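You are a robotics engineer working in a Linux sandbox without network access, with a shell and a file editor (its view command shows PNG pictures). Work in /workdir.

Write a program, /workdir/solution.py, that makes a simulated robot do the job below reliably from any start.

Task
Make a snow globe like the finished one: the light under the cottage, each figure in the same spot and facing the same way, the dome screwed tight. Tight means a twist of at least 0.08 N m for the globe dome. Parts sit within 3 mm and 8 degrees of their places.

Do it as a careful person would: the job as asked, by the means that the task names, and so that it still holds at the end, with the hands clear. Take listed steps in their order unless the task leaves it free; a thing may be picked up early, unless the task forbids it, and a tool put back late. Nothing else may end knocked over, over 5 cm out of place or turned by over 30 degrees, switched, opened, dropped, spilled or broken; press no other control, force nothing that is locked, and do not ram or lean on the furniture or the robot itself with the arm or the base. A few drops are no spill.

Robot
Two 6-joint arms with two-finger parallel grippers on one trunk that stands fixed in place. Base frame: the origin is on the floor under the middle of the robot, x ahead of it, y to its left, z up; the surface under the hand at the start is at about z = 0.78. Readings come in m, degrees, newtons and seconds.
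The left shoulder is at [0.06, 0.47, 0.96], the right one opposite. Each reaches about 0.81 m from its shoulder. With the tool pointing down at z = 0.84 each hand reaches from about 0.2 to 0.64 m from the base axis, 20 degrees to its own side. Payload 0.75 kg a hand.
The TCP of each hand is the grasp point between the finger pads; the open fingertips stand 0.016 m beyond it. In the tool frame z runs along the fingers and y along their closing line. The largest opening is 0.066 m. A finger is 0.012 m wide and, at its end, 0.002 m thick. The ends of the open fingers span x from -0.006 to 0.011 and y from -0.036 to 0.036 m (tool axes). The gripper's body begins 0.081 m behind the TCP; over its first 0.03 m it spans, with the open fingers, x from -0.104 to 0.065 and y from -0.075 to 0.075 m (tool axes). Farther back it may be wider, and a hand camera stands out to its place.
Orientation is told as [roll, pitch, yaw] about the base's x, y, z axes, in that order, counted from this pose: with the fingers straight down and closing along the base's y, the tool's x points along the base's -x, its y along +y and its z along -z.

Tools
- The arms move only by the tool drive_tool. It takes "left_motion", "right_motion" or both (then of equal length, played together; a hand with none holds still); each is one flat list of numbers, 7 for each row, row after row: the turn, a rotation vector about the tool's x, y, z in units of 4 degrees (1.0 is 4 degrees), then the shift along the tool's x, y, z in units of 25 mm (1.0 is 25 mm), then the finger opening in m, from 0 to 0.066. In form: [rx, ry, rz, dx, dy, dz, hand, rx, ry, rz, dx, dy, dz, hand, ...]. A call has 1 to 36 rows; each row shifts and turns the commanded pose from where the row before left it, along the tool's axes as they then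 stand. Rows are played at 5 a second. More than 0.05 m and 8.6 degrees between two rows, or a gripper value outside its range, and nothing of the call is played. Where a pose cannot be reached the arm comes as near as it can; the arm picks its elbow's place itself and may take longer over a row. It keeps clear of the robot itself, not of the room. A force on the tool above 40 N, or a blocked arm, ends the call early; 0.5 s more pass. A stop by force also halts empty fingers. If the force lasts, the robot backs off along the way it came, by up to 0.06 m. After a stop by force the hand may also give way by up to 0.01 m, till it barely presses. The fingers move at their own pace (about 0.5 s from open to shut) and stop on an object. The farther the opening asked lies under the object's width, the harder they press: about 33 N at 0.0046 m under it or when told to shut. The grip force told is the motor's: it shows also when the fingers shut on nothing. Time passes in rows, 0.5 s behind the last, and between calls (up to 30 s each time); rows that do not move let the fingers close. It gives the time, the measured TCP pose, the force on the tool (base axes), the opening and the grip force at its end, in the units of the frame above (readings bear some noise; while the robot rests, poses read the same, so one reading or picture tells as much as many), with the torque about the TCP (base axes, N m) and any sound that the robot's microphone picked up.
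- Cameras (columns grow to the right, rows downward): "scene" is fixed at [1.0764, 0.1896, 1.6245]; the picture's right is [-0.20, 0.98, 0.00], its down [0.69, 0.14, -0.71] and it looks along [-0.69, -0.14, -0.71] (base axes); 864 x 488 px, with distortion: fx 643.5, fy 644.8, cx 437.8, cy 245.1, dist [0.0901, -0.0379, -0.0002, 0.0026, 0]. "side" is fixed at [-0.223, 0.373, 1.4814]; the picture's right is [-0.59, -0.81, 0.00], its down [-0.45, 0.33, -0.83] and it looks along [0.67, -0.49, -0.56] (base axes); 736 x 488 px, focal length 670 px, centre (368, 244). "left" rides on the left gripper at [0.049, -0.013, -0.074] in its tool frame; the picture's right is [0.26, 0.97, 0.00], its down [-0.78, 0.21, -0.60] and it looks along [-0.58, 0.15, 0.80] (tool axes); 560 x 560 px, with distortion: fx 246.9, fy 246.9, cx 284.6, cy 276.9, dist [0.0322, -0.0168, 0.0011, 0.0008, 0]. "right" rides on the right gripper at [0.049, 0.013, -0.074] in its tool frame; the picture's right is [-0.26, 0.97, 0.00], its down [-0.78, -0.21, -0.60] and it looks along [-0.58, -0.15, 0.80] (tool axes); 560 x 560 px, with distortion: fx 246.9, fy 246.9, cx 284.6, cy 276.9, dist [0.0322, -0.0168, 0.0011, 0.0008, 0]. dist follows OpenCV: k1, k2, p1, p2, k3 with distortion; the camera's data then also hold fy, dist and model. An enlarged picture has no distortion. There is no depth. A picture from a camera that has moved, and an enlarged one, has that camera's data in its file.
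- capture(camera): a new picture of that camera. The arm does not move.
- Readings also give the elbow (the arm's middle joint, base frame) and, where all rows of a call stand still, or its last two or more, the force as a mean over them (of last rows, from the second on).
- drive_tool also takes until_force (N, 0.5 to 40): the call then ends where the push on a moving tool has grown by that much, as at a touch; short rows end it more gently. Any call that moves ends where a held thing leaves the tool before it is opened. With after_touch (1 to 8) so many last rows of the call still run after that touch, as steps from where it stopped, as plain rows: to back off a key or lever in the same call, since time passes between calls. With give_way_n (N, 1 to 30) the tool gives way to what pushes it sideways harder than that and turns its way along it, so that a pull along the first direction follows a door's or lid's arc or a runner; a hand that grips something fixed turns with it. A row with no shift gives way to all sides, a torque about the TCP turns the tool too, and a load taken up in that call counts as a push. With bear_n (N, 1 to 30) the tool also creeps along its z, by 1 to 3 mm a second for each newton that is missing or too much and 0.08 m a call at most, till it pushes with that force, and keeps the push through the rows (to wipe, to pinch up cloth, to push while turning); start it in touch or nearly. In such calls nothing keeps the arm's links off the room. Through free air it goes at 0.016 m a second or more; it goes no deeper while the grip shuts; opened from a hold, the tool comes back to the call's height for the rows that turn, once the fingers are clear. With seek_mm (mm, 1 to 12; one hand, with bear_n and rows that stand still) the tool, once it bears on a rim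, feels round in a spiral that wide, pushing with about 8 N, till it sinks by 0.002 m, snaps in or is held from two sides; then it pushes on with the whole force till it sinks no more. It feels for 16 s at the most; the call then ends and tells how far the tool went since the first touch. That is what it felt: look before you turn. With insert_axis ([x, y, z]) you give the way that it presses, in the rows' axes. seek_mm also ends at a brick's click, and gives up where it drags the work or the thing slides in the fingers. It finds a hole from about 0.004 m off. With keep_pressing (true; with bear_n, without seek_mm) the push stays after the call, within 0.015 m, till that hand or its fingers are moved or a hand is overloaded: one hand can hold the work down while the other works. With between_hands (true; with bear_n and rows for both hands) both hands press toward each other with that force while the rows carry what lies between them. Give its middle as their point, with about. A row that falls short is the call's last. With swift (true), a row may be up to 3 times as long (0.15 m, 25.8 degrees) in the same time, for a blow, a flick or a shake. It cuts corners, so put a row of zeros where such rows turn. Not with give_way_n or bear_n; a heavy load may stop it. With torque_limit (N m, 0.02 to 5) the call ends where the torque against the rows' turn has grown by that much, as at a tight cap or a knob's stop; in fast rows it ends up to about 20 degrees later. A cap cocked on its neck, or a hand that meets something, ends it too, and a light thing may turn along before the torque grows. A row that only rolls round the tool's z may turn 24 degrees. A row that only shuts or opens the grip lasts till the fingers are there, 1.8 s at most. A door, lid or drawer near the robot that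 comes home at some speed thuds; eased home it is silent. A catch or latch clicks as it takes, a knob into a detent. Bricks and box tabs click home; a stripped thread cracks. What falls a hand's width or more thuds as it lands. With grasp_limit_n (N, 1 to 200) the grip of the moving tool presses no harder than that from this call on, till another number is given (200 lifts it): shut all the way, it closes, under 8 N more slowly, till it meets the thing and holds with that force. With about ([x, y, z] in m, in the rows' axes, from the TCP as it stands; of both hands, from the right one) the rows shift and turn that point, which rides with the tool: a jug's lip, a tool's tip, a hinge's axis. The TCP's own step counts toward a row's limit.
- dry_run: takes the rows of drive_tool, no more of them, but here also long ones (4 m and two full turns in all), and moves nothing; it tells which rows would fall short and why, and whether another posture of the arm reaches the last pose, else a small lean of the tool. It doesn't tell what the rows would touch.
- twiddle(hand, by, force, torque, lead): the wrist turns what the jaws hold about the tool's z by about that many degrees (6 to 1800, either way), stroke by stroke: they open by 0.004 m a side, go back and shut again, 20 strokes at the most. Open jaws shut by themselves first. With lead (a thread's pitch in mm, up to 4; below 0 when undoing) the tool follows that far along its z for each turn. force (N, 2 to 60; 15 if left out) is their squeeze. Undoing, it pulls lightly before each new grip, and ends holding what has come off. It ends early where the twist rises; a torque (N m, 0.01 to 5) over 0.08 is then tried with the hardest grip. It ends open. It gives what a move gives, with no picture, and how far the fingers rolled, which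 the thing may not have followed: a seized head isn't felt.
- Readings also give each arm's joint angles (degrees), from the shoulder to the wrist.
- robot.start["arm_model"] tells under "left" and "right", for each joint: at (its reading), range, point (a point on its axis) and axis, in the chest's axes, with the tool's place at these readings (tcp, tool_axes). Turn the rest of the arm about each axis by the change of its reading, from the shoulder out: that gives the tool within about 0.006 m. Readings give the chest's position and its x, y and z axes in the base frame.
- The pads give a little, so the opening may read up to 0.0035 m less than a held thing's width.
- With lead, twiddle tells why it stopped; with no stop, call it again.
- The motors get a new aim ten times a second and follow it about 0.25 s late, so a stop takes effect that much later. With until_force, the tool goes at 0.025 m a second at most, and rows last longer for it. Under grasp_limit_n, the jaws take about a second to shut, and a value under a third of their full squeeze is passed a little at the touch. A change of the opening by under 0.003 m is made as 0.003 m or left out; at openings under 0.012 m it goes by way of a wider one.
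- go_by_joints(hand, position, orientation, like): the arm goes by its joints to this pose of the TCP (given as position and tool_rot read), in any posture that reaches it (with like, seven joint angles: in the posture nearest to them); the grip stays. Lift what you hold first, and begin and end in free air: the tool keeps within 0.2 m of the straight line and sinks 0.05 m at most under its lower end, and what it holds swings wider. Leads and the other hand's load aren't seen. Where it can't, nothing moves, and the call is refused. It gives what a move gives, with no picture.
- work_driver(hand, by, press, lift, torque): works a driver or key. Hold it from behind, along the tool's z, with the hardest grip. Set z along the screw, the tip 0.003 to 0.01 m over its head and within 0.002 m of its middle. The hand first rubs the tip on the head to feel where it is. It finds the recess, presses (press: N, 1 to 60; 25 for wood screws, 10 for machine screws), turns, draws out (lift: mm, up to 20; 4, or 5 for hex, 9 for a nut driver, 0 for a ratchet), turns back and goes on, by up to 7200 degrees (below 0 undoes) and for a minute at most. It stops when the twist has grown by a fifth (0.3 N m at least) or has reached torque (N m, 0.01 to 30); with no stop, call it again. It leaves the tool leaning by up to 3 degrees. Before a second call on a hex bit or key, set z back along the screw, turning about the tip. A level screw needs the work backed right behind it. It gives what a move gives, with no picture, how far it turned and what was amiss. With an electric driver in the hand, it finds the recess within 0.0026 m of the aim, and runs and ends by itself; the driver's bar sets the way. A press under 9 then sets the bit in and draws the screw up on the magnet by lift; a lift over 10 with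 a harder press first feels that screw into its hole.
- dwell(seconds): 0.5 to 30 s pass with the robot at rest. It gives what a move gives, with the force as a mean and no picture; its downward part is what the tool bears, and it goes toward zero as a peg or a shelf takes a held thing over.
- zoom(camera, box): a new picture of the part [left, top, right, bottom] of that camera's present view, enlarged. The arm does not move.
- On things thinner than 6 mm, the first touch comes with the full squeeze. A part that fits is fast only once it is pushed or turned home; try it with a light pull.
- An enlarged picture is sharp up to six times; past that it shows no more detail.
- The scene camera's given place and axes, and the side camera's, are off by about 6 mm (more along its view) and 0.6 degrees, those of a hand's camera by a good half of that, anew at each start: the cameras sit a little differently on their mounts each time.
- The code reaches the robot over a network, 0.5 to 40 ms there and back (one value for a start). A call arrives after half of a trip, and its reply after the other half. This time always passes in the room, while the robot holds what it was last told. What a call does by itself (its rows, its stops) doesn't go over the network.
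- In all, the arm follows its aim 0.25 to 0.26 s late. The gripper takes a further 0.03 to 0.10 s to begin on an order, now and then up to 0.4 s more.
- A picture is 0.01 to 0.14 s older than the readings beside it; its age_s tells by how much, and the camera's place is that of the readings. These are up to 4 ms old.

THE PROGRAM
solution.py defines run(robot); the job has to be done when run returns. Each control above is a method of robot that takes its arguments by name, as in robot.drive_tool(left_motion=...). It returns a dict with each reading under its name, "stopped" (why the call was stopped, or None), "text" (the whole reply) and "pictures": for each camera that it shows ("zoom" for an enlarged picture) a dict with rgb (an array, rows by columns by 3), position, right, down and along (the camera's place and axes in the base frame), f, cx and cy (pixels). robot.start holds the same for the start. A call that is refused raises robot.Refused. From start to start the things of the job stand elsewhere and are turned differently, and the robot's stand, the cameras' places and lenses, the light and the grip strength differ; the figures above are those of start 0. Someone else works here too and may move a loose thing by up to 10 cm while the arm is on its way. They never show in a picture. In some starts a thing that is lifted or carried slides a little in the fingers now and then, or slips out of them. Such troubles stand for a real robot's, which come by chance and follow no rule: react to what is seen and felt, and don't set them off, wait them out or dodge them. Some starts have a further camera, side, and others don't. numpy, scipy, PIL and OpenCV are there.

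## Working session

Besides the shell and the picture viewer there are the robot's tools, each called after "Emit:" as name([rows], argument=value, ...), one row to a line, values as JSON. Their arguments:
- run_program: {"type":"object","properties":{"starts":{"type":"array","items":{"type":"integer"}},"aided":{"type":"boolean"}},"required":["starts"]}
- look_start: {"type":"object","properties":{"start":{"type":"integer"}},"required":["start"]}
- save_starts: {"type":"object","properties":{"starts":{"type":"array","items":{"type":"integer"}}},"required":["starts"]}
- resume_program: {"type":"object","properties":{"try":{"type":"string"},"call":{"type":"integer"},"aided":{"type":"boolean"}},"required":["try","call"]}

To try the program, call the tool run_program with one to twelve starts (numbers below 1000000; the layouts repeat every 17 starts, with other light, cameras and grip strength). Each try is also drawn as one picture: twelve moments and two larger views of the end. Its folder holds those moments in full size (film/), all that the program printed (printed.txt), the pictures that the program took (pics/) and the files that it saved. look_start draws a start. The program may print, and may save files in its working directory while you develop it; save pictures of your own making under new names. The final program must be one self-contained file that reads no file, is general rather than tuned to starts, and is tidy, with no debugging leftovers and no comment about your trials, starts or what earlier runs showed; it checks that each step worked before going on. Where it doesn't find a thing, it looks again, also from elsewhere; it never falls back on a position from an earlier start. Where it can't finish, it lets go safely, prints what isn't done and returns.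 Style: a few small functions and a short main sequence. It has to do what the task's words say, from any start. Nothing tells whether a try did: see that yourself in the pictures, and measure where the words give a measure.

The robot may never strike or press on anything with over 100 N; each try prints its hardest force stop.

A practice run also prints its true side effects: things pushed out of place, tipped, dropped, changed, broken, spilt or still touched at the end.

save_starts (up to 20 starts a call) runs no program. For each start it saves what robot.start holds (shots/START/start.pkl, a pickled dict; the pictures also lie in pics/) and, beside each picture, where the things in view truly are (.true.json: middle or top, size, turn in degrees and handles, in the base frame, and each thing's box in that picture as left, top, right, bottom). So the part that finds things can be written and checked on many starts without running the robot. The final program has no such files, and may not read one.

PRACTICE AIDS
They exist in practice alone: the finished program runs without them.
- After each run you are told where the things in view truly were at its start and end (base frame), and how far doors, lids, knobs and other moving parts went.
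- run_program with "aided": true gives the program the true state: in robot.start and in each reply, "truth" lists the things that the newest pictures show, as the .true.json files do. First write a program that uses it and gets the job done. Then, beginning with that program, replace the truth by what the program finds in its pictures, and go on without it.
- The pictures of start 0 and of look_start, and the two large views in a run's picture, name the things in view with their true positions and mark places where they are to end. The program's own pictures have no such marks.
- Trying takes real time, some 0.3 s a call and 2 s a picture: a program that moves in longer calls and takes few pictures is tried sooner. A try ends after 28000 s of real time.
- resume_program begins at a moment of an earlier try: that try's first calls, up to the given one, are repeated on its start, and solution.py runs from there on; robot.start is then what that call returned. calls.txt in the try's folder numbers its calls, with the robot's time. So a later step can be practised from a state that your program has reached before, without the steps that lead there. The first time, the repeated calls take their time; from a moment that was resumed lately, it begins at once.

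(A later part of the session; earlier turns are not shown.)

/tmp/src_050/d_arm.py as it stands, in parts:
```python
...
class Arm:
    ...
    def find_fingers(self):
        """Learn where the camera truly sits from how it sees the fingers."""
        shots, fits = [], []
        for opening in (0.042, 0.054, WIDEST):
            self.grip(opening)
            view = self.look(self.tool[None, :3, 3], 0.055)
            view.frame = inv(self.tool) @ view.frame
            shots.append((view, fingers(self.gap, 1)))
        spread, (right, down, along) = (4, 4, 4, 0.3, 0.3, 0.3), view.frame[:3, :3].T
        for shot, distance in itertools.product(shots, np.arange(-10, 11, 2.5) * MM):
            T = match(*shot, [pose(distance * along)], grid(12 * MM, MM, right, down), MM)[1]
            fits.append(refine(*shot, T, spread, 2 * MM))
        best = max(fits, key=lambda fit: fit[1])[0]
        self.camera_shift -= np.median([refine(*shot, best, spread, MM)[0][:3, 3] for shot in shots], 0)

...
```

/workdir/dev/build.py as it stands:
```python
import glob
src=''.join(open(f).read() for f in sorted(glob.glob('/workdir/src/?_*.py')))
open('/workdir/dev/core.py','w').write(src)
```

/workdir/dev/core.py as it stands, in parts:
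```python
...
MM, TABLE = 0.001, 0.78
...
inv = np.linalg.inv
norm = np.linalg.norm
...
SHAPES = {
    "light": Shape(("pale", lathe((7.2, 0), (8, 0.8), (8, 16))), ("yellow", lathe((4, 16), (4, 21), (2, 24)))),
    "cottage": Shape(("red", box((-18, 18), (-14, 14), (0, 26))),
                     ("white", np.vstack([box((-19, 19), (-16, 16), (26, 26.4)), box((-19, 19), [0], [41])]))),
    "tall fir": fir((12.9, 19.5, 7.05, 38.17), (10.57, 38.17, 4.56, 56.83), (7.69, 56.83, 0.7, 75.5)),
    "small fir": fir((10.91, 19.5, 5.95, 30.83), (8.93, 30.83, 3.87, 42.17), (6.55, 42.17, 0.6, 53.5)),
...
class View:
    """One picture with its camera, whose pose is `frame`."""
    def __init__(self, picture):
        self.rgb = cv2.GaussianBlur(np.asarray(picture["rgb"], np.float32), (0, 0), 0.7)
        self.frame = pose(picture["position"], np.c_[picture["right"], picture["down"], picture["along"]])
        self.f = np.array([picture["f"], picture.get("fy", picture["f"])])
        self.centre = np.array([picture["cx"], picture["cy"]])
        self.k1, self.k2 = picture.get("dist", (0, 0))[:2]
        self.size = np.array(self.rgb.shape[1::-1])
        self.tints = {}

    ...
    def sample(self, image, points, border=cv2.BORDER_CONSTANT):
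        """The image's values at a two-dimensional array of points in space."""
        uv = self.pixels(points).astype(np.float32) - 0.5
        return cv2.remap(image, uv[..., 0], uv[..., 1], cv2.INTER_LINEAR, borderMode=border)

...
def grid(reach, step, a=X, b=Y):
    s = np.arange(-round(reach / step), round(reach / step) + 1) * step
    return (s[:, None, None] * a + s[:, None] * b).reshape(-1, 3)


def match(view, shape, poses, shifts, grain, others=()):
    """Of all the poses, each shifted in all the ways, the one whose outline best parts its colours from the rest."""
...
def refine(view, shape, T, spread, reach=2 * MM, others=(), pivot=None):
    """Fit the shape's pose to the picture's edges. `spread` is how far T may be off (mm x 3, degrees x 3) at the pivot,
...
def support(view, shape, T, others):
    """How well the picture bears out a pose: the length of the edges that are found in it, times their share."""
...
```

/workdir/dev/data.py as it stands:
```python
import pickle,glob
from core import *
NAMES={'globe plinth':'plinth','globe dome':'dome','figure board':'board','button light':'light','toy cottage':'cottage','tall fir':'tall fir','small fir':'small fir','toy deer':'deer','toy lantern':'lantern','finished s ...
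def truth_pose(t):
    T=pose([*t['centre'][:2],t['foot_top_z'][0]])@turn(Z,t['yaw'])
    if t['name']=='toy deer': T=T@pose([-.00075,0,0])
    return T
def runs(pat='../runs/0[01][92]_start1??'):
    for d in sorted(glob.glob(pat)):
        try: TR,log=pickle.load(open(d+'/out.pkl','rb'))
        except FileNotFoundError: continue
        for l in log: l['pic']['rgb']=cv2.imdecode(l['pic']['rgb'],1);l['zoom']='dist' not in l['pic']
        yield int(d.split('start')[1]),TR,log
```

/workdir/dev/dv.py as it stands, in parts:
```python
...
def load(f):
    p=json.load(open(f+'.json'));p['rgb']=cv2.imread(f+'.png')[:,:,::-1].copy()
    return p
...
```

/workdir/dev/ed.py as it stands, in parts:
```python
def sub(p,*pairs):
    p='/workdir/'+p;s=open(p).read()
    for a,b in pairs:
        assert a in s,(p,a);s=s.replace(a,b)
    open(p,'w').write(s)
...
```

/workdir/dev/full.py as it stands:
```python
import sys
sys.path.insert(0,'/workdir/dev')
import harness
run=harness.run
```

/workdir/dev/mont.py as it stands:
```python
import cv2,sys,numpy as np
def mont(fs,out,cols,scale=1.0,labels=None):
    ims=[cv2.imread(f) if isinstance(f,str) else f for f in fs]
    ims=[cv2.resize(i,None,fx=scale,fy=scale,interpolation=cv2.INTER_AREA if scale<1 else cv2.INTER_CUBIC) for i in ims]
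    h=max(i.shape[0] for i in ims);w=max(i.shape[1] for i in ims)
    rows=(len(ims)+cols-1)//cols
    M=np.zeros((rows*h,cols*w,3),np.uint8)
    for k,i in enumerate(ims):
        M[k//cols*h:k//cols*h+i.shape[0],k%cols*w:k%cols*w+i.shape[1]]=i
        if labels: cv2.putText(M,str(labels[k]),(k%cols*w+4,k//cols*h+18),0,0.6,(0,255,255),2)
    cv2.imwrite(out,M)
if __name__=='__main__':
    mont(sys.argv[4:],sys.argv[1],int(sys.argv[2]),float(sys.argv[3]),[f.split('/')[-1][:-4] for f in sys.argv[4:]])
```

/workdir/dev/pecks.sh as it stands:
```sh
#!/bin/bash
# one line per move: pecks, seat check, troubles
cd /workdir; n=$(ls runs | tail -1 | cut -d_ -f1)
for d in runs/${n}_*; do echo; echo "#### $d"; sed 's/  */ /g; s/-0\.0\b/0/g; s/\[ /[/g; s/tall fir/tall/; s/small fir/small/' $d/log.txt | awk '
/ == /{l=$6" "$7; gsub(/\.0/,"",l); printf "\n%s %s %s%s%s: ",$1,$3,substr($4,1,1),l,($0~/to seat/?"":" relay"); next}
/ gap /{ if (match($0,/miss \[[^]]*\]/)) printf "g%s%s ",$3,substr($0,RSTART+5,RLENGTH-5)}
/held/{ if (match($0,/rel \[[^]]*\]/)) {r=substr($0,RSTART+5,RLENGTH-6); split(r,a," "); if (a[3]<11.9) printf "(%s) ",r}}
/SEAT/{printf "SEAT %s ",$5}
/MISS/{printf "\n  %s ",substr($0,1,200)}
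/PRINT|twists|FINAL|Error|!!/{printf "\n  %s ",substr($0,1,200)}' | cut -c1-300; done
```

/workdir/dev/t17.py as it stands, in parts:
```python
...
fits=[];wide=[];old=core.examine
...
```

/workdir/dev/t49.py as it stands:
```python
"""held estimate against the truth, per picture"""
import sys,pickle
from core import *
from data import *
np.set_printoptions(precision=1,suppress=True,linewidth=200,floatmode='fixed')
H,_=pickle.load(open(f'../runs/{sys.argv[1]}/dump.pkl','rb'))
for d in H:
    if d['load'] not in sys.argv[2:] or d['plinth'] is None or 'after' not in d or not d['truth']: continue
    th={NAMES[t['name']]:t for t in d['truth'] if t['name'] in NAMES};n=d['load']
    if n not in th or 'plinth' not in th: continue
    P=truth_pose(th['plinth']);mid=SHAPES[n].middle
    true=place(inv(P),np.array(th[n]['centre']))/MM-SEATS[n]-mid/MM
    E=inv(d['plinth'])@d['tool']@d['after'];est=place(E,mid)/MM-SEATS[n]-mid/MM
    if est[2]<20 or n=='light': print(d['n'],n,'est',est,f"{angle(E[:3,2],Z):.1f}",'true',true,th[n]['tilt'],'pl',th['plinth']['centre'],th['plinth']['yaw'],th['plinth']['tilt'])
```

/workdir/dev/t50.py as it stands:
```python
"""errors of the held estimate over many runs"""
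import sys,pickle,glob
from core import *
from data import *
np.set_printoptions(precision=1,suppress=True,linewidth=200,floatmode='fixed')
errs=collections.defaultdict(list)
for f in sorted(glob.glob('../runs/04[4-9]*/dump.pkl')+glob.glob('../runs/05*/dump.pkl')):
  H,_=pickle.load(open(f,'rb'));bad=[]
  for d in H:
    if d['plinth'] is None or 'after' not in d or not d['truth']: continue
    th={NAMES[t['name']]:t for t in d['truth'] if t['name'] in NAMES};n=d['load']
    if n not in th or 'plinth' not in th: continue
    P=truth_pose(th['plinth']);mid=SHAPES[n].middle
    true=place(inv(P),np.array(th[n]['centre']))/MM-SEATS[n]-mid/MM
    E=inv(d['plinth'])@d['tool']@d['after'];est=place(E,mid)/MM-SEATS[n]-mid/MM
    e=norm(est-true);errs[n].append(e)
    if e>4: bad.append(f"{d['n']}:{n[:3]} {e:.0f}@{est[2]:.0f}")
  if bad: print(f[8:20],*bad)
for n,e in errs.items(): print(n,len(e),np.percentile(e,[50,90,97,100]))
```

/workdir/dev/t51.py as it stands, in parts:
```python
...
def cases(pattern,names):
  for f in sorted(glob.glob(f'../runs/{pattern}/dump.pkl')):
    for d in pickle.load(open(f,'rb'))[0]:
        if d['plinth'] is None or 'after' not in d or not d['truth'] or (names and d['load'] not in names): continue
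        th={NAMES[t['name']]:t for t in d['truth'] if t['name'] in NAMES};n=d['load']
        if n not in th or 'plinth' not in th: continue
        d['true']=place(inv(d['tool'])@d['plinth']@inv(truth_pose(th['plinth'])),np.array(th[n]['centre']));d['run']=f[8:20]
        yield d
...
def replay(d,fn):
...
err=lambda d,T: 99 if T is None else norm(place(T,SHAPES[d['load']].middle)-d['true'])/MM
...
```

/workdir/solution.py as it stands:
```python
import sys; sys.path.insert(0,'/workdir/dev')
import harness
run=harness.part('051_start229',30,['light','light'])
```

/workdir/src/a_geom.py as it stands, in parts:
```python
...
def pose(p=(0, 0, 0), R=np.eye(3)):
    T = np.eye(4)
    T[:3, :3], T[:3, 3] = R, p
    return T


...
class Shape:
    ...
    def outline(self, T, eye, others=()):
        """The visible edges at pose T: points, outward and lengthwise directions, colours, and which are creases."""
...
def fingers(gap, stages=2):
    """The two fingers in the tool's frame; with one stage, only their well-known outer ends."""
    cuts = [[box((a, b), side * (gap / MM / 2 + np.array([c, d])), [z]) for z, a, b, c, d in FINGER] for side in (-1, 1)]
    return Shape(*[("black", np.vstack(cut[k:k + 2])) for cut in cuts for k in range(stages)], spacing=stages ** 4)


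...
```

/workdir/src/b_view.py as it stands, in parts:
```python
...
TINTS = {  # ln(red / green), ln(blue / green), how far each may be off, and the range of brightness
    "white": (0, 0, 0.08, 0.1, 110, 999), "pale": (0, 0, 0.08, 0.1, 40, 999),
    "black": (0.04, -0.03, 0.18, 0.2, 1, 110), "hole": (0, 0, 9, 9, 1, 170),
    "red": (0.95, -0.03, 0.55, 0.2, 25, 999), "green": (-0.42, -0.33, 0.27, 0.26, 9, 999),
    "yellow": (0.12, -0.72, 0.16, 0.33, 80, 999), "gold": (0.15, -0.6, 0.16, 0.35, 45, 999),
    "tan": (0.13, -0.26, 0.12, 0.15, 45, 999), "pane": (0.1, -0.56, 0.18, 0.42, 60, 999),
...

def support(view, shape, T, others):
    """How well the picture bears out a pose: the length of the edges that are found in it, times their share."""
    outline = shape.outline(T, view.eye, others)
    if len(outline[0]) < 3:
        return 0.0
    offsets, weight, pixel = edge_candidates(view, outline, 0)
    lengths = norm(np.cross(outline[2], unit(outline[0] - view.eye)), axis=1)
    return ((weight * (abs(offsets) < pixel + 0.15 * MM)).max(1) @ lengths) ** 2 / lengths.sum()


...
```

View /workdir/dev/m1.png

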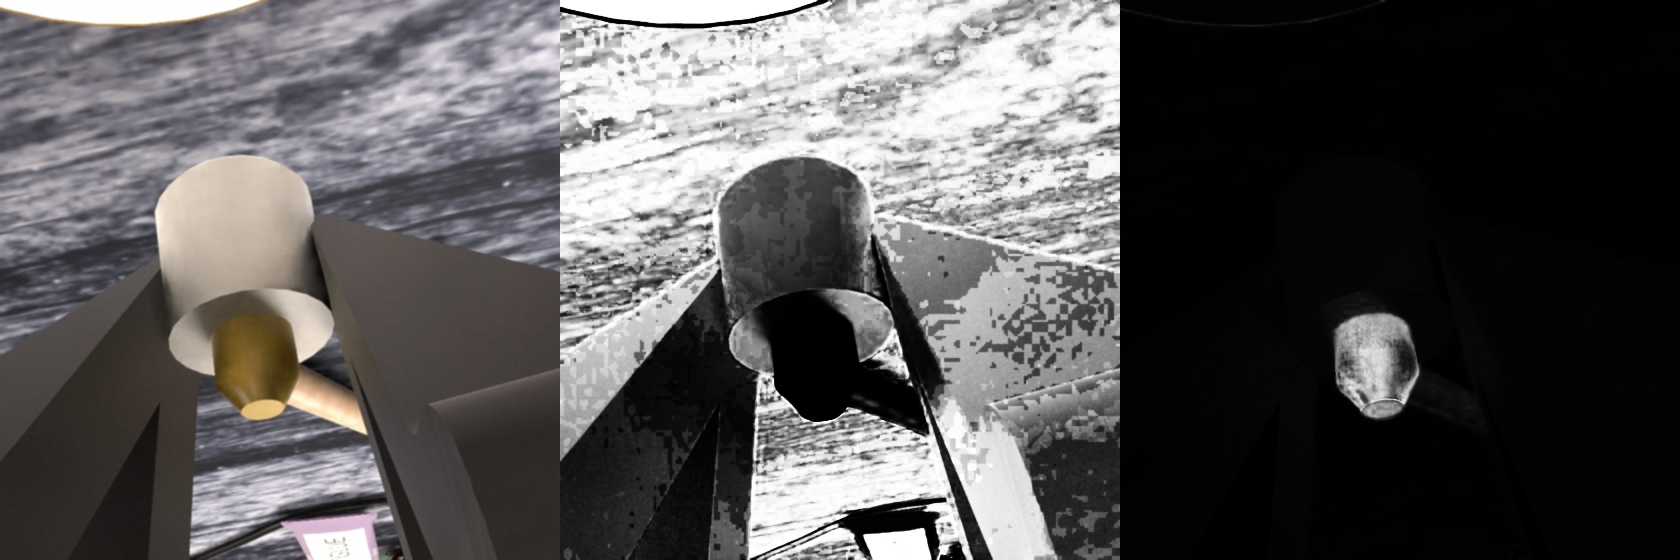

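```bash
cd /workdir/dev; grep -h -E "fingers|prepared" ../runs/051_start229/log.txt ../runs/053_start229/log.txt | sed 's/  */ /g' | grep -v PRINT | cut -c1-150; cat > t52.py <<'EOF'
from t51 import *
out=collections.defaultdict(list);cols=[]
for d in cases('0[45][0-9]*',['light','lantern','small fir','tall fir']):
    if d['run']<'044': continue
    out[d['run'],d['load'][:3]].append(d['true'][1]/MM)
    if d['load']=='light' and len(out[d['run'],'lig'])<3 and err(d,d['after'])<2.5:
        v=View({**d['pic'],'rgb':cv2.imdecode(d['png'],1)});v.frame=d['frame'] if 'share' in d else inv(d['tool'])@d['frame']
        p,o,_,c,cr=SHAPES['light'].outline(d['after'],v.eye,[(fingers(d['gap']),pose())]);k=(c=='pale')&~cr
        rgb=v.sample(v.rgb,(p[k]-o[k]*MM)[None])[0];L=np.log(rgb+8);cols.append((d['run'][9:],*np.median(np.c_[L[:,0]-L[:,1],L[:,2]-L[:,1]],0)*100,np.median(rgb.max(1))))
runs=collections.defaultdict(list)
for (r,n),y in out.items(): runs[r].append(np.median(y[:3]))
for r,y in runs.items():
    if np.abs(y).max()>1.6: print(r,np.array(y))
print(len(runs));print(' | '.join(f'{r} {a:.0f},{b:.0f},{c:.0f}' for r,a,b,c in cols[::2]))
EOF
python3 t52.py
```

```text
 35 fingers [ 2.2 2.1 -2.8] 0.62 [ 2.2 2.6 -2.9] 0.63 [ 2.0 3.1 -2.8] 0.64 rival 0.64
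 35 prepared right cam [-2.2 -2.6 2.8] off [-0.0 -0.5 -0.2 0.4 1.8 0.0] sh [3.3 5.5 0.0]
 142 fingers [-7.3 0.7 9.0] 0.57 [-7.2 0.7 8.9] 0.67 [-7.3 0.7 9.0] 0.72 rival 0.61
 142 prepared left cam [ 7.3 -0.7 -9.0] off [-0.0 0.2 0.1 3.3 -1.3 0.3] sh [-6.9 -7.6 0.0]
 723 fingers [-2.4 -2.8 8.0] 0.57 [-2.5 -2.8 7.9] 0.63 [-2.4 -2.7 7.8] 0.66 rival 0.66
 723 prepared right cam [ 0.2 0.1 -5.1] off [-0.0 -0.4 0.9 -0.4 0.6 2.1] sh [1.4 3.3 0.0]
 157 fingers [-2.1 -2.7 7.1] 0.59 [-2.1 -2.7 7.2] 0.64 [-2.1 -2.5 7.4] 0.62 rival 0.64
 157 prepared right cam [-0.1 0.1 -4.4] off [ 0.0 -0.1 0.4 -0.0 0.8 2.0] sh [5.6 6.9 0.0]
044_start213 [-1.7 -0.3]
044_start215 [-0.6  2.1 -1.4 -0.7]
046_start216 [-0.5 -0.9 -2.2  0.3]
046_start217 [ 0.7 -0.7  0.1 -2.2]
046_start218 [0.2 1.4 1.6 1.4]
049_start228 [ 0.3 -1.7 -2.8  1.3]
051_start229 [-3.2 -3.1 -2.0  0.3]
053_start229 [-3.7]
27
211 6,-8,130 | 213 5,-2,153 | 214 4,-4,141 | 215 2,-3,131 | 213 5,-3,170 | 214 5,-4,125 | 215 2,-3,126 | 216 2,-3,144 | 217 4,-5,153 | 218 5,-3,134 | 212 3,-2,155 | 219 4,-2,151 | 220 2,-3,159 | 222 1,-2,162 | 226 -4,7,190 | 228 7,-8,149 | 233 -3,0,131 | 235 2,-5,117 | 226 -4,7,175 | 230 3,-5,148 | 241 4,-3,132 | 227 0,1,159 | 231 -0,-1,130 | 232 4,-5,123 | 231 0,-0,126
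```

```bash
cd /workdir/dev; cat ../runs/051_start229/pics/$(ls ../runs/051_start229/pics | grep zoom.json | sed -n 20p) | tr -d ' \n' | cut -c1-500; echo; cat > t53.py <<'EOF'
"""collect the finger calibration triplets"""
import glob,json,pickle,re,os
from core import *
from dv import load
out=[]
for d in sorted(glob.glob('../runs/0[345]*')):
    if not os.path.exists(d+'/cp0.pkl'): continue
    mounts={a['side']:a['mount'] for a in pickle.load(open(d+'/cp0.pkl','rb'))['arms']}
    logs=re.findall(r'prepared (\w+) cam \[([^\]]*)\]',open(d+'/log.txt').read())
    fs=sorted(f for f in glob.glob(d+'/pics/*_zoom.json'));js=[json.load(open(f)) for f in fs];k=0;trip=[]
    while k<len(js)-4:
        a=js[k:k+4];same=lambda p,q:abs(p['f']-q['f'])<1 and abs(p['cx']-q['cx'])<1 and abs(p['cy']-q['cy'])<1 and norm(np.subtract(p['position'],q['position']))<.003
        if a[0]['position'][2]<1.4 and same(a[0],a[1]) and same(a[0],a[2]) and not same(a[0],a[3]) and norm(np.subtract(a[0]['position'],a[3]['position']))<.003: trip.append(fs[k:k+3]);k+=3
        else: k+=1
    if len(trip)!=len(logs): print(d,len(trip),len(logs));continue
    for t,(side,cam) in zip(trip,logs): out.append((d[8:],side,mounts[side],[f[:-5] for f in t],np.array(cam.split(),float)))
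pickle.dump(out,open('trip.pkl','wb'));print(len(out))
by=collections.defaultdict(list)
for r,s,_,_,c in out: by[r.split('start')[1],s].append(c)
for k,c in by.items():
    if np.ptp(c,axis=0).max()>1.5: print(k,*np.round(c,1).tolist())
print(np.std([c[0] for c in by.values()],0),np.mean([c[0] for c in by.values()],0))
EOF
python3 t53.py
```

```text
{"position":[0.4081,-0.1353,1.0025],"right":[-0.466,0.8833,0.0518],"down":[0.6034,0.2744,0.7488],"along":[0.6471,0.3802,-0.6608],"f":460.7,"cx":278.6,"cy":297.6,"age_s":0.045}

100
('229', 'right') [0.1, 0.2, -4.4] [-2.2, -2.6, 2.8] [0.2, 0.1, -5.1]
[3.03179215 2.06134602 3.33469409] [ 1.22631579 -0.34561404 -0.92631579]
```

```bash
cd /workdir/dev; cat > t54.py <<'EOF'
import pickle,sys,time
from core import *
from dv import load,draw,mont
np.set_printoptions(precision=1,suppress=True,linewidth=200,floatmode='fixed')
trip=pickle.load(open('trip.pkl','rb'));seen=set();n=0;margins=[];old=[]
for run,side,mount,fs,cam in trip[int(sys.argv[1])::2]:
    shots=[]
    for f,g in zip(fs,(.042,.054,.066)):
        v=View(load(f));v.frame=mount;shots.append((v,fingers(g,1)))
    spread,(right,down,along)=(4,4,4,.3,.3,.3),mount[:3,:3].T;fits=[]
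    for shot,distance in itertools.product(shots,np.arange(-15,16,2.5)*MM):
        T=match(*shot,[pose(distance*along)],grid(12*MM,MM,right,down),MM)[1]
        fits.append(refine(*shot,T,spread,2*MM))
    J=np.array([sum(support(*s,T,()) for s in shots) for T,_ in fits]);P=np.array([T[:3,3] for T,_ in fits]);Q=np.array([q for _,q in fits])
    b=J.argmax();far=norm(P-P[b],axis=1)>3*MM;m=J[far].max()/J[b];mo=Q[far].max()/Q[~far].max()
    res=np.array([refine(*s,fits[b][0],spread,MM)[0][:3,3] for s in shots]);new=-np.median(res,0)/MM
    margins.append(m);old.append(mo)
    if abs(new-cam).max()>1.2 or m>.85: print(run,side,'logged',cam,'new',new,f'rival {m:.2f} (old {mo:.2f})',-P[far][J[far].argmax()]/MM,'spread',np.ptp(res,axis=0)/MM,flush=True)
print('rival share, joint',np.percentile(margins,[50,90,100])*100,'single',np.percentile(old,[50,90,100])*100)
EOF
(python3 t54.py 0 > /tmp/a.txt &); python3 t54.py 1; sleep 5; cat /tmp/a.txt
```

```text
051_start229 right logged [-2.2 -2.6  2.8] new [ 0.1  0.2 -4.8] rival 0.57 (old 1.01) [ 1.1  0.1 -7.6] spread [0.1 0.0 0.3]
051_start229 right logged [ 0.2  0.1 -5.1] new [-0.2  0.1 -3.9] rival 0.66 (old 0.97) [ 1.0 -0.2 -7.4] spread [0.5 0.1 1.5]
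rival share, joint [55.5 63.2 68.8] single [ 89.7  97.5 101.2]
047_start212 right logged [-5.7 -1.2  8.8] new [-5.8 -2.0 10.1] rival 0.68 (old 0.76) [-4.9 -2.4  7.2] spread [0.4 0.1 1.2]
rival share, joint [55.8 62.2 67.8] single [89.0 94.9 98.5]
```

```bash
cd /workdir/dev; cat > t55.py <<'EOF'
from t51 import *
for label,t in (('old',(0,0,.08,.1,40,999)),('new',(.025,-.025,.11,.14,40,999)),('new60',(.025,-.025,.11,.14,60,999))):
    TINTS['pale']=t;E=[];bad=[]
    for d in cases('0[45][0-9]*',['light']):
        if d['run']<'044' or 'start229' in d['run'] or err(d,d['held'])>5: continue
        e=err(d,replay(d,check_hold));E.append(e)
        if e>3.5: bad.append(f"{d['run']}/{d['n']}:{e:.0f}")
    print(label,len(E),np.percentile(E,[50,90,97,100]),*bad,flush=True)
EOF
cat > /tmp/e.py <<'EOF'
from ed import *
sub('src/d_arm.py',
('''np.arange(-10, 11, 2.5) * MM):''','''np.arange(-15, 16, 2.5) * MM):'''),
('''            fits.append(refine(*shot, T, spread, 2 * MM))
        best = max(fits, key=lambda fit: fit[1])[0]
''','''            fits.append(refine(*shot, T, spread, 2 * MM)[0])
        best = max(fits, key=lambda T: sum(support(*shot, T) for shot in shots))
'''))
sub('src/b_view.py',('def support(view, shape, T, others):','def support(view, shape, T, others=()):'),
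('"pale": (0, 0, 0.08, 0.1, 40, 999)','"pale": (0.025, -0.025, 0.11, 0.14, 40, 999)'))
EOF
PYTHONPATH=. python3 /tmp/e.py; python3 build.py; (python3 t17.py 102 103 104 105 106 107 108 110 113 114 116 117 118 | sed 's/.*| lig/lig/' | tr '\n' ';' > /tmp/a.txt &) ; python3 t55.py; sleep 100; cat /tmp/a.txt
```

```text
old 171 [1.0 2.1 3.7 7.5] 044_start215/20:4 044_start215/21:4 045_start214/23:5 045_start214/24:7 045_start214/32:7 046_start217/26:4
new 171 [1.0 1.8 3.0 6.6] 044_start215/20:5 044_start215/21:4 045_start214/24:5 045_start214/32:7
new60 171 [1.0 2.2 3.5 8.1] 044_start215/20:5 044_start215/21:4 045_start214/23:4 045_start214/24:5 045_start214/32:8
```

```bash
cd /workdir; sleep 150; cat /tmp/a.txt; cp dev/full.py solution.py
```

```text
lig -8,-12 90(80,33);lig 23,-8 85(82,40);lig -0,-3 83(81,32);lig -12,7 86(74,42);lig -1,4 85(82,32);lig -7,-20 90(90,24);lig -9,-3 89(83,34);lig -3,-6 79(79,17);lig 12,-6 87(83,24);lig 12,-11 71(71,20);lig 2,-4 84(75,35);lig 20,-6 81(71,26);lig -9,11 93(79,31);
```

Emit:
run_program(starts=[229,234,236,237], aided=true)

```text
start 229: the program ran to its end; ended at 927 s after 507 calls; force stops 0; side effects: none; picture: runs/054_start229/film.png
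truly, at the start (base frame, m): globe plinth middle [0.491, -0.079, 0.798], turned -86.0 degrees; button light middle [0.364, 0.091, 0.792], turned -138.0 degrees; toy cottage middle [0.511, 0.065, 0.816], turned 50.0 degrees; tall fir middle [0.615, 0.081, 0.818], turned 163.0 degrees; small fir middle [0.435, -0.216, 0.807], turned -156.0 degrees; toy deer middle [0.421, 0.117, 0.81], turned -91.0 degrees; toy lantern middle [0.492, 0.172, 0.819], turned -91.0 degrees; globe dome middle [0.528, -0.245, 0.85], turned 177.0 degrees; figure board middle [0.456, 0.118, 0.788], turned -91.0 degrees; finished snow globe middle [0.45, -0.431, 0.863], turned -71.0 degrees; clear wrapper middle [0.687, 0.022, 0.785], its own corners [[0.653, 0.026, 0.78], [0.661, 0.002, 0.78], [0.72, 0.025, 0.78], [0.715, 0.039, 0.781]], 72% lying open
truly, at the end (base frame, m): globe plinth middle [0.492, -0.103, 0.798], turned -84.0 degrees; button light middle [0.513, -0.1, 0.817], turned -161.0 degrees; toy cottage middle [0.513, -0.101, 0.832], turned -84.0 degrees; tall fir middle [0.496, -0.067, 0.844], turned 123.0 degrees; small fir middle [0.503, -0.137, 0.833], turned -98.0 degrees; toy deer middle [0.463, -0.092, 0.83], turned -84.0 degrees; toy lantern middle [0.465, -0.128, 0.839], turned -160.0 degrees; globe dome middle [0.492, -0.103, 0.876], turned 44.0 degrees; finished snow globe middle [0.45, -0.431, 0.863], turned -71.0 degrees; soft dusting brush middle [0.624, -0.36, 0.785], turned -87.0 degrees
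The snow globe is finished.

start 234: the program ran to its end; ended at 1082 s after 621 calls; force stops 0; side effects: none; picture: runs/054_start234/film.png
truly, at the start (base frame, m): globe plinth middle [0.426, -0.14, 0.798], turned -96.0 degrees; button light middle [0.461, 0.07, 0.792], turned 81.0 degrees; toy cottage middle [0.327, 0.154, 0.816], turned -50.0 degrees; tall fir middle [0.297, -0.098, 0.818], turned 131.0 degrees; small fir middle [0.5, 0.086, 0.807], turned -79.0 degrees; toy deer middle [0.3, 0.071, 0.81], turned -91.0 degrees; toy lantern middle [0.372, 0.125, 0.819], turned -91.0 degrees; globe dome middle [0.352, -0.317, 0.85], turned 123.0 degrees; figure board middle [0.335, 0.071, 0.788], turned -91.0 degrees; clear wrapper middle [0.587, -0.028, 0.785], its own corners [[0.553, -0.024, 0.78], [0.561, -0.049, 0.78], [0.62, -0.025, 0.78], [0.615, -0.011, 0.781]], 72% lying open; paste spatula middle [0.676, -0.106, 0.787], turned -147.0 degrees; fine paintbrush middle [0.65, -0.05, 0.783], turned 23.0 degrees; small sorting dish middle [0.625, -0.29, 0.793], turned -90.0 degrees; finished snow globe middle [0.367, -0.493, 0.863], turned -85.0 degrees; soft dusting brush middle [0.524, -0.41, 0.785], turned -87.0 degrees; fox card middle [0.579, 0.277, 0.781], turned -48.0 degrees
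truly, at the end (base frame, m): globe plinth middle [0.427, -0.149, 0.798], turned -97.0 degrees; button light middle [0.449, -0.152, 0.817], turned -22.0 degrees; toy cottage middle [0.449, -0.152, 0.832], turned -97.0 degrees; tall fir middle [0.439, -0.114, 0.844], turned -56.0 degrees; small fir middle [0.43, -0.185, 0.833], turned -21.0 degrees; toy deer middle [0.401, -0.132, 0.83], turned -97.0 degrees; toy lantern middle [0.395, -0.167, 0.839], turned -110.0 degrees; globe dome middle [0.427, -0.149, 0.876], turned 51.0 degrees; finished snow globe middle [0.367, -0.493, 0.863], turned -85.0 degrees; soft dusting brush middle [0.524, -0.41, 0.785], turned -87.0 degrees; flat paintbrush middle [0.559, -0.4, 0.785], turned -82.0 degrees; foam tape roll middle [0.599, 0.459, 0.785], turned -90.0 degrees; greeting card middle [0.58, 0.63, 0.78], turned -84.0 degrees; paper hat cutout middle [0.576, 0.378, 0.781], turned 101.0 degrees; plywood sledge shape middle [0.611, 0.392, 0.783], turned 70.0 degrees; paper poinsettia middle [0.614, 0.395, 0.78], turned 63.0 degrees
Trying again: the lantern has turned too far between the fingers
The snow globe is finished.

start 236: the program ran to its end; ended at 987 s after 507 calls; force stops 0; side effects: none; picture: runs/054_start236/film.png
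truly, at the start (base frame, m): globe plinth middle [0.383, -0.142, 0.798], turned -91.0 degrees; button light middle [0.261, 0.12, 0.792], turned 39.0 degrees; toy cottage middle [0.313, 0.229, 0.795], turned 1.0 degrees; tall fir middle [0.463, 0.027, 0.818], turned -100.0 degrees; small fir middle [0.27, -0.05, 0.807], turned 103.0 degrees; toy deer middle [0.319, 0.07, 0.81], turned -92.0 degrees; toy lantern middle [0.391, 0.123, 0.819], turned -92.0 degrees; globe dome middle [0.368, -0.324, 0.85], turned 132.0 degrees; figure board middle [0.354, 0.069, 0.788], turned -92.0 degrees; fox card middle [0.579, 0.277, 0.781], turned -48.0 degrees; frosted paper sprig middle [0.604, 0.301, 0.78], turned 45.0 degrees; clear wrapper middle [0.587, -0.028, 0.785], its own corners [[0.553, -0.024, 0.78], [0.561, -0.049, 0.78], [0.62, -0.025, 0.78], [0.615, -0.011, 0.781]], 72% lying open; paper deer cutout middle [0.627, 0.282, 0.781], turned 23.0 degrees; paper hat cutout middle [0.576, 0.378, 0.781], turned 101.0 degrees
truly, at the end (base frame, m): globe plinth middle [0.387, -0.14, 0.798], turned -88.0 degrees; button light middle [0.409, -0.139, 0.817], turned -42.0 degrees; toy cottage middle [0.409, -0.14, 0.832], turned -88.0 degrees; tall fir middle [0.394, -0.104, 0.844], turned 165.0 degrees; small fir middle [0.396, -0.176, 0.833], turned 83.0 degrees; toy deer middle [0.359, -0.128, 0.83], turned -88.0 degrees; toy lantern middle [0.358, -0.163, 0.839], turned -5.0 degrees; globe dome middle [0.387, -0.14, 0.876], turned 67.0 degrees; finished snow globe middle [0.38, -0.497, 0.863], turned -87.0 degrees; soft dusting brush middle [0.524, -0.41, 0.785], turned -87.0 degrees; foam tape roll middle [0.599, 0.459, 0.785], turned -90.0 degrees; greeting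 card middle [0.58, 0.63, 0.78], turned -84.0 degrees; paper hat cutout middle [0.576, 0.378, 0.781], turned 101.0 degrees; flat paintbrush middle [0.559, -0.4, 0.785], turned -82.0 degrees; plywood sledge shape middle [0.611, 0.392, 0.783], turned 70.0 degrees; paper poinsettia middle [0.614, 0.395, 0.78], turned 63.0 degrees
The snow globe is finished.

start 237: the program ran to its end; ended at 1070 s after 523 calls; force stops 0; side effects: none; picture: runs/054_start237/film.png
truly, at the start (base frame, m): globe plinth middle [0.337, -0.065, 0.798], turned 102.0 degrees; button light middle [0.409, 0.109, 0.792], turned -25.0 degrees; toy cottage middle [0.276, 0.155, 0.795], turned -171.0 degrees; tall fir middle [0.5, 0.066, 0.818], turned -114.0 degrees; small fir middle [0.263, 0.264, 0.807], turned 59.0 degrees; toy deer middle [0.325, 0.202, 0.81], turned -90.0 degrees; toy lantern middle [0.395, 0.258, 0.819], turned -90.0 degrees; globe dome middle [0.351, -0.227, 0.85], turned -96.0 degrees; figure board middle [0.36, 0.203, 0.788], turned -90.0 degrees; clear wrapper middle [0.587, 0.072, 0.785], its own corners [[0.553, 0.076, 0.78], [0.561, 0.051, 0.78], [0.62, 0.075, 0.78], [0.615, 0.089, 0.781]], 72% lying open; paste spatula middle [0.676, -0.006, 0.787], turned -147.0 degrees; fine paintbrush middle [0.65, 0.05, 0.783], turned 23.0 degrees; small sorting dish middle [0.625, -0.19, 0.793], turned -90.0 degrees; fox card middle [0.579, 0.377, 0.781], turned -48.0 degrees; soft dusting brush middle [0.524, -0.31, 0.785], turned -87.0 degrees; flat paintbrush middle [0.559, -0.3, 0.785], turned -82.0 degrees
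truly, at the end (base frame, m): globe plinth middle [0.338, -0.063, 0.798], turned 99.0 degrees; button light middle [0.316, -0.067, 0.817], turned 167.0 degrees; toy cottage middle [0.317, -0.067, 0.832], turned 100.0 degrees; tall fir middle [0.336, -0.1, 0.844], turned -91.0 degrees; small fir middle [0.324, -0.029, 0.833], turned 142.0 degrees; toy deer middle [0.368, -0.072, 0.83], turned 99.0 degrees; toy lantern middle [0.364, -0.037, 0.839], turned -97.0 degrees; globe dome middle [0.338, -0.063, 0.876], turned -176.0 degrees; finished snow globe middle [0.344, -0.396, 0.863], turned -105.0 degrees; paper hat cutout middle [0.576, 0.478, 0.781], turned 101.0 degrees; foam tape roll middle [0.599, 0.559, 0.785], turned -90.0 degrees; plywood sledge shape middle [0.611, 0.492, 0.783], turned 70.0 degrees; paper poinsettia middle [0.614, 0.495, 0.78], turned 63.0 degrees; fox card middle [0.579, 0.377, 0.781], turned -48.0 degrees; soft dusting brush middle [0.524, -0.31, 0.785], turned -87.0 degrees; paper baubles cutout middle [0.627, 0.457, 0.782], turned -131.0 degrees
Trying again: the right arm was stopped: out of reach
The snow globe is finished.
```

```bash
cd /workdir; dev/pecks.sh | grep -v "twists [0-9-]"; cd dev; sed -i "s#glob.glob('../runs/04\[4-9\]\*/dump.pkl')+glob.glob('../runs/05\*/dump.pkl')#glob.glob(f'../runs/{sys.argv[1]}*/dump.pkl')#" t50.py; python3 t50.py 054
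```

```text
#### runs/054_start229

9 light r[29 30]: 
48 light r[29 30]: g14.3[1.7 0.7 1.3] (-0.4 -0.4 2.0) (-0.4 0.2 -0.1) SEAT 0.67 
132 cottage l[21 20] relay: 
153 cottage l[21 20] relay: g36.7[-0.8 0.3 -0.7] 
209 cottage r[40 40]: g36.7[-0.6 0.2 1.2] (-3.0 0.6 5.0) (-4.2 2.4 10.1) (0.5 -0.2 -0.3) (0.1 -0.1 -0.7) SEAT 0.64 
296 deer l[40 40]: g7.6[0.7 0 -0.5] (-0.9 -0.4 0.4) (-1.1 -0.5 0.1) SEAT 0.61 
349 small r[20 20]: g20.2[0.2 0.4 0.5] (2.0 -2.1 8.9) (1.2 -1.8 8.8) (0.5 -0.3 0.4) (0.4 0.0 -0.3) SEAT 0.73 
459 lantern l[10 10] relay: g12.3[-0.2 -0.4 0.4] 
508 lantern r[20 20]: g12.6[0.2 0.3 -1.4] (0 -0.3 2.7) (-0.4 0.7 0.7) SEAT 0.91 
567 tall l[40 40]: g24.1[-0.5 -0.7 0.6] (-0.3 0.5 4.4) (0.3 0.4 0.2) SEAT 0.81 
640 dome r[30 30]: g24.9[-0.3 0.7 -0.2] (0.4 -0.5 7.3) (0.3 -0.4 7.3) SEAT 0.56 g24.4[-0.9 0.7 -3.9] 
   922 twists height 1.1 
   927 PRINT The snow globe is finished. 
   927 FINAL lig ok cot ok tal ok sma ok dee ok lan ok dom ok plinth [0.492, -0.103] -84.0 

#### runs/054_start234

10 light r[40 39]: 
45 light r[40 40]: g14.4[1.3 -3.7 -3.0] (0.5 1.0 2.9) (0.8 1.5 2.7) SEAT 0.84 
139 cottage l[11 10] relay: 
164 cottage r[41 40]: g36.8[0.9 -0.3 -0.2] (0.3 1.3 9.3) (-0.5 -0.9 -0.2) (-0.6 -0.9 -0.5) SEAT 0.77 
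259 deer r[19 20]: g7.6[-0.7 -1.7 -2.2] (0.5 0.6 10.3) (1.0 0.1 2.6) SEAT 0.69 
331 small l[21 20] relay: g20.5[0.3 -0.2 -0.3] 
399 small r[10 10]: g20.4[-2.7 -3.0 -0.3] (0.7 0.3 2.3) (0.6 0.2 0.4) SEAT 0.79 
475 lantern r[40 40]: g12.5[0.3 0.3 -0.6] (0.1 -1.3 8.9) (-0.6 1.8 5.1) 
   549 PRINT Trying again: the lantern has turned too far between the fingers 
587 lantern r[50 -40]: 
617 lantern r[50 -40]: g12.5[0.3 0.2 -0.1] (0.6 -0.3 2.1) (-0.2 0.5 -0.3) SEAT 0.81 
708 tall r[1 0]: g24.2[-0.2 0 1.8] (-0.2 0.5 4.4) (-0.1 0.5 1.0) SEAT 0.78 
788 dome r[11 10]: g24.4[-0.4 0.5 1.1] (1.5 2.2 9.2) (-0.4 -0.2 8.9) (-1.7 -0.1 9.0) (-0.1 -0.2 8.3) (0.0 -0.3 8.7) SEAT 0.49 g24.2[1.5 -3.0 -0.6] 
   1075 twists height 0.1 
   1082 PRINT The snow globe is finished. 
   1082 FINAL lig ok cot ok tal ok sma ok dee ok lan ok dom ok plinth [0.427, -0.149] -97.0 

#### runs/054_start236

8 light r[20 20]: 
51 light r[20 20]: g14.5[0.3 -0.7 -0.3] (-0.5 0.6 0.5) (-0.5 0.8 0.3) SEAT 0.80 
112 cottage l[-23 63] relay: 
133 cottage l[-23 63] relay: g34.7[0.0 0.3 -1.1] 
200 cottage l[37 -14] relay: g37.0[-1.5 3.3 -1.9] 
261 cottage r[-26 60] relay: g36.6[-0.6 0.5 0.0] 
318 cottage r[10 10]: g37.0[0.2 -0.5 -0.1] (0.3 0.9 9.3) (-0.3 0.5 0) (-0.3 0.5 -0.1) SEAT 0.66 
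391 deer r[20 20]: g7.6[-0.3 -0.2 -1.2] (0.8 0.1 4.9) (0.7 0 2.1) SEAT 0.69 
463 small r[9 10]: g20.5[0.2 -0.9 0.1] (-0.2 0.2 3.2) (-0.3 0.3 0.0) SEAT 0.73 
519 lantern l[10 10] relay: g12.2[-0.2 0.3 -1.1] 
568 lantern r[20 20]: g12.5[-0.9 -0.2 -2.2] (-1.0 -0.3 2.6) (-1.0 0.1 1.0) SEAT 0.90 
644 tall l[40 40]: g24.1[-1.2 0.5 -1.0] (0.7 0.3 5.4) (0.4 -0.3 0.1) SEAT 0.82 
721 dome r[10 10]: g24.8[-0.7 0.2 0] (-1.0 2.0 10.5) (0.1 -0.3 6.8) (0 -0.3 6.8) SEAT 0.56 g24.4[0.4 -0.2 0.3] 
   979 twists height 1.6 
   987 PRINT The snow globe is finished. 
   987 FINAL lig ok cot ok tal ok sma ok dee ok lan ok dom ok plinth [0.387, -0.14] -88.0 

#### runs/054_start237

9 light l[20 20]: 
49 light l[20 20]: g14.4[-0.4 0.8 -0.2] (0.3 -0.6 1.6) (-0.4 -0.6 0.2) SEAT 0.76 
126 cottage l[-33 53] relay: g35.2[0.4 0.1 0.5] 
195 cottage l[37 -14] relay: g36.8[-2.3 1.3 -1.0] 
261 cottage r[-46 40]: 
288 cottage r[-46 40]: 
   306 !! right hand out of reach, approached as far as the arm can: row 14 (row 14: the arm would meet the robot's body; short by 0.005 m and 0.0 degrees) 
   310 PRINT Trying again: the right arm was stopped: out of reach 
317 cottage r[47 -40]: 
344 cottage r[47 -40]: g36.8[0.6 -0.7 -0.5] (0.2 -1.4 10.8) (0.8 -1.0 2.0) (0.8 -1.0 1.8) SEAT 0.72 
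417 deer l[30 30]: g7.6[-0.6 0.2 -0.7] (0.6 0.1 4.2) (0.7 0.5 1.5) SEAT 0.68 
483 small l[10 10]: g20.4[0.8 -0.5 0.5] (-1.4 3.1 10.0) (-0.5 -0.7 8.8) (0.4 -0.5 0.8) SEAT 0.75 
580 lantern l[30 30]: g12.4[0.0 -0.5 0.6] (-1.6 -0.8 9.5) (0.6 0.7 5.2) (-0.2 0.3 0.1) SEAT 0.79 
671 tall l[-20 -20]: g24.4[0.1 0.4 1.3] (-0.5 2.0 10.3) (-0.5 -3.9 10.7) (-0.5 1.1 9.6) (0.3 -0.1 2.0) SEAT 0.66 
821 dome r[10 10]: g24.8[0.0 0.1 -0.7] (-0.1 0.0 8.0) (0 0.1 8.0) SEAT 0.51 g24.4[-0.5 -0.3 1.0] 
   1063 twists height 1.0 
   1070 PRINT The snow globe is finished. 
   1070 FINAL lig ok cot ok tal ok sma ok dee ok lan ok dom ok plinth [0.338, -0.063] 99.0 
054_start229 87:dom 4@7
054_start237 37:cot 5@79
light 20 [0.6 0.9 1.0 1.0]
cottage 22 [1.5 2.3 4.3 4.9]
deer 20 [1.2 2.6 3.0 3.4]
small fir 26 [0.8 1.4 1.5 1.6]
lantern 28 [1.0 1.4 2.0 2.5]
tall fir 24 [0.9 1.3 1.4 1.6]
dome 31 [1.4 2.3 3.9 4.1]
```

```bash
cd /workdir; sed 's/  */ /g' runs/054_start234/log.txt | awk '$1>=475 && $1<=590' | cut -c1-200; cd dev; python3 t49.py 054_start234 lantern | head -12
```

```text
 475 SURVEY v74 tal 79 0.321,-0.122,0 | lan 77 0.396,0.103,6
 475 == lantern right lean [40.0 40.0] w 0.014 from [0.396, 0.103, 0.786] to seat 1.9s
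 487 v75 lantern 0.82 shift [4.2 0.4] [ 0.0 0.0 -0.2 0.7 0.7 7.7]
 498 v76 lantern 0.76 shift [0.7 0.6] [ 0.0 0.0 0.2 0.4 -0.3 -0.0]
 510 gap 12.5 F 25.1 miss [ 0.3 0.3 -0.6] trim [0.1 2.4 7.1]
 522 v77 plinth 0.74 shift [-3.0 -5.0] held 0.69 moved 1.1,1.6 rel [ 3.3 -3.4 89.1] tilt [-0.0 -1.7] Fz -3.0 miss [ 0.3 0.3 -0.6] then [ 18.4 -282.6 108.5]
 528 v78 plinth 0.63 shift [1.0 0.1] held 0.76 moved 0.6,1.2 rel [ 0.1 0.8 45.4] tilt [-0.6 0.5] Fz 5.2 miss [0.3 0.5 0.5] then [0.0 0.0 0.0]
 532 v79 plinth 0.60 shift [0.3 0.2] held 0.79 moved 0.4,0.6 rel [-0.5 0.4 17.2] tilt [-0.3 0.6] Fz 4.3 miss [0.3 0.7 1.4] then [0.0 0.0 0.0]
 536 v80 plinth 0.55 shift [0.5 0.2] held 0.84 moved 2.8,12.0 rel [ 0.1 -1.3 8.9] tilt [-6.3 10.2] Fz 9.3 miss [-0.4 0.3 0.9] then [ 1.3 0.9 -4.8]
 540 v81 plinth 0.54 shift [0.9 0.3] held 0.82 moved 2.1,15.5 rel [-0.6 1.8 5.1] tilt [-15.1 21.3] Fz 13.1 miss [-0.4 0.3 0.9] then [ 5.1 2.6 -9.8]
 544 v82 plinth 0.58 shift [-0.5 -0.3] held 0.77 moved 0.5,0.8 rel [-0.6 0.7 15.0] tilt [-15.4 21.0] Fz 5.5 miss [-0.9 0.8 -0.2] then [0.0 0.0 0.0]
 549 PRINT Trying again: the lantern has turned too far between the fingers
 549 CP 333 survey
 556 SURVEY v83 tal 79 0.321,-0.122,0
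 579 before letting go TRUE rel [154.1 -91.4 -52.2] yaw 95 tilt 90 pl [0.426, -0.14] -97.0
 579 after TRUE rel [153.6 -87.5 -52.2] yaw 95 tilt 90 pl [0.426, -0.14] -97.0
 582 CP 352 survey
 587 SURVEY v85 tal 79 0.321,-0.122,0 | lan 71 0.311,-0.358,7 tilt90
 587 == lantern right lean [ 50.0 -40.0] w 0.014 from [0.313, -0.36, 0.787] to seat 2.2s
79 lantern est [-0.6  0.8 17.2] 0.7 true [-0.9  1.1 17.7] 2 pl [0.426, -0.141, 0.798] -96.0 0
80 lantern est [-3.5  4.5  8.2] 12.2 true [-3.2  3.8  8.7] 14 pl [0.426, -0.141, 0.798] -96.0 0
81 lantern est [-9.3 14.0  1.4] 27.2 true [-9.1 12.3  1.7] 30 pl [0.425, -0.141, 0.798] -96.0 0
82 lantern est [-9.4 12.8 11.4] 27.1 true [-8.5 10.5 11.7] 31 pl [0.426, -0.14, 0.798] -97.0 0
94 lantern est [ 0.3  0.1 15.9] 0.5 true [-0.2  0.4 16.7] 1 pl [0.426, -0.14, 0.798] -97.0 0
95 lantern est [ 0.2 -0.1  2.1] 0.8 true [0.8 0.6 2.7] 1 pl [0.426, -0.14, 0.798] -97.0 0
96 lantern est [-0.2  0.2 -0.3] 0.5 true [-0.8  0.1 -0.3] 0 pl [0.425, -0.141, 0.798] -96.0 0
```

```bash
cd /workdir; python3 dev/build.py; python3 -m pyflakes dev/core.py 2>&1 | head; awk 'length>130' dev/core.py | wc -l; wc -l dev/core.py; grep -n -i -E "start [0-9]|trial|debug|run [0-9]|open\(|pickle|truth" dev/core.py; python3 - <<'EOF'
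import ast,re
src=open('/workdir/dev/core.py').read();t=ast.parse(src)
names=[n.name for n in ast.walk(t) if isinstance(n,(ast.FunctionDef,ast.ClassDef))]+[x.id for n in t.body if isinstance(n,ast.Assign) for tg in n.targets for x in ast.walk(tg) if isinstance(x,ast.Name)]
print('unused:',[n for n in names if len(re.findall(r'\b'+n+r'\b',src))<2])
print(sorted(((n.end_lineno-n.lineno+1,n.name) for n in ast.walk(t) if isinstance(n,ast.FunctionDef)),reverse=True)[:8])
EOF
cat dev/judge.py; cp dev/core.py solution.py; cp dev/core.py dev/sol_055.py
```

```text
python3.13: No module named pyflakes
1
1358 dev/core.py
unused: ['run']
[(29, 'sight'), (27, 'screw'), (24, '__init__'), (23, 'refine'), (23, 'plan'), (23, 'peck'), (22, 'pick'), (21, 'run')]
"""judge the end state of the last batch from the reply's true places (paste the 'at the end' lines on stdin)"""
import sys,re,numpy as np
S={'button light':(0,22,37),'toy cottage':(0,22,52.5),'tall fir':(-36,8,64.2),'small fir':(36,8,53.2),'toy deer':(-13.3,-28,50),'toy lantern':(22,-30,59.2),'globe dome':(0,0,95.5)}
for line in sys.stdin:
    th={m[0].strip():(np.array(eval(m[1]))*1e3,float(m[2])) for m in re.findall(r'([a-z ]+) middle (\[[^]]*\]), turned (-?[\d.]+)',line)}
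    if 'globe plinth' not in th: continue
    p,a=th['globe plinth'];c,s=np.cos(np.radians(a)),np.sin(np.radians(a));R=np.array([[c,-s,0],[s,c,0],[0,0,1]]);p[2]=780
    print(*[f"{n.split()[-2 if 'fir' in n else -1]} {np.linalg.norm(R.T@(th[n][0]-p)-v):.1f}"+(f"/{(th[n][1]-a+180)%360-180:.0f}deg" if n in('toy cottage','toy deer') else '') if n in th else n+' unseen' for n,v in S.items()],sep=' | ')
```

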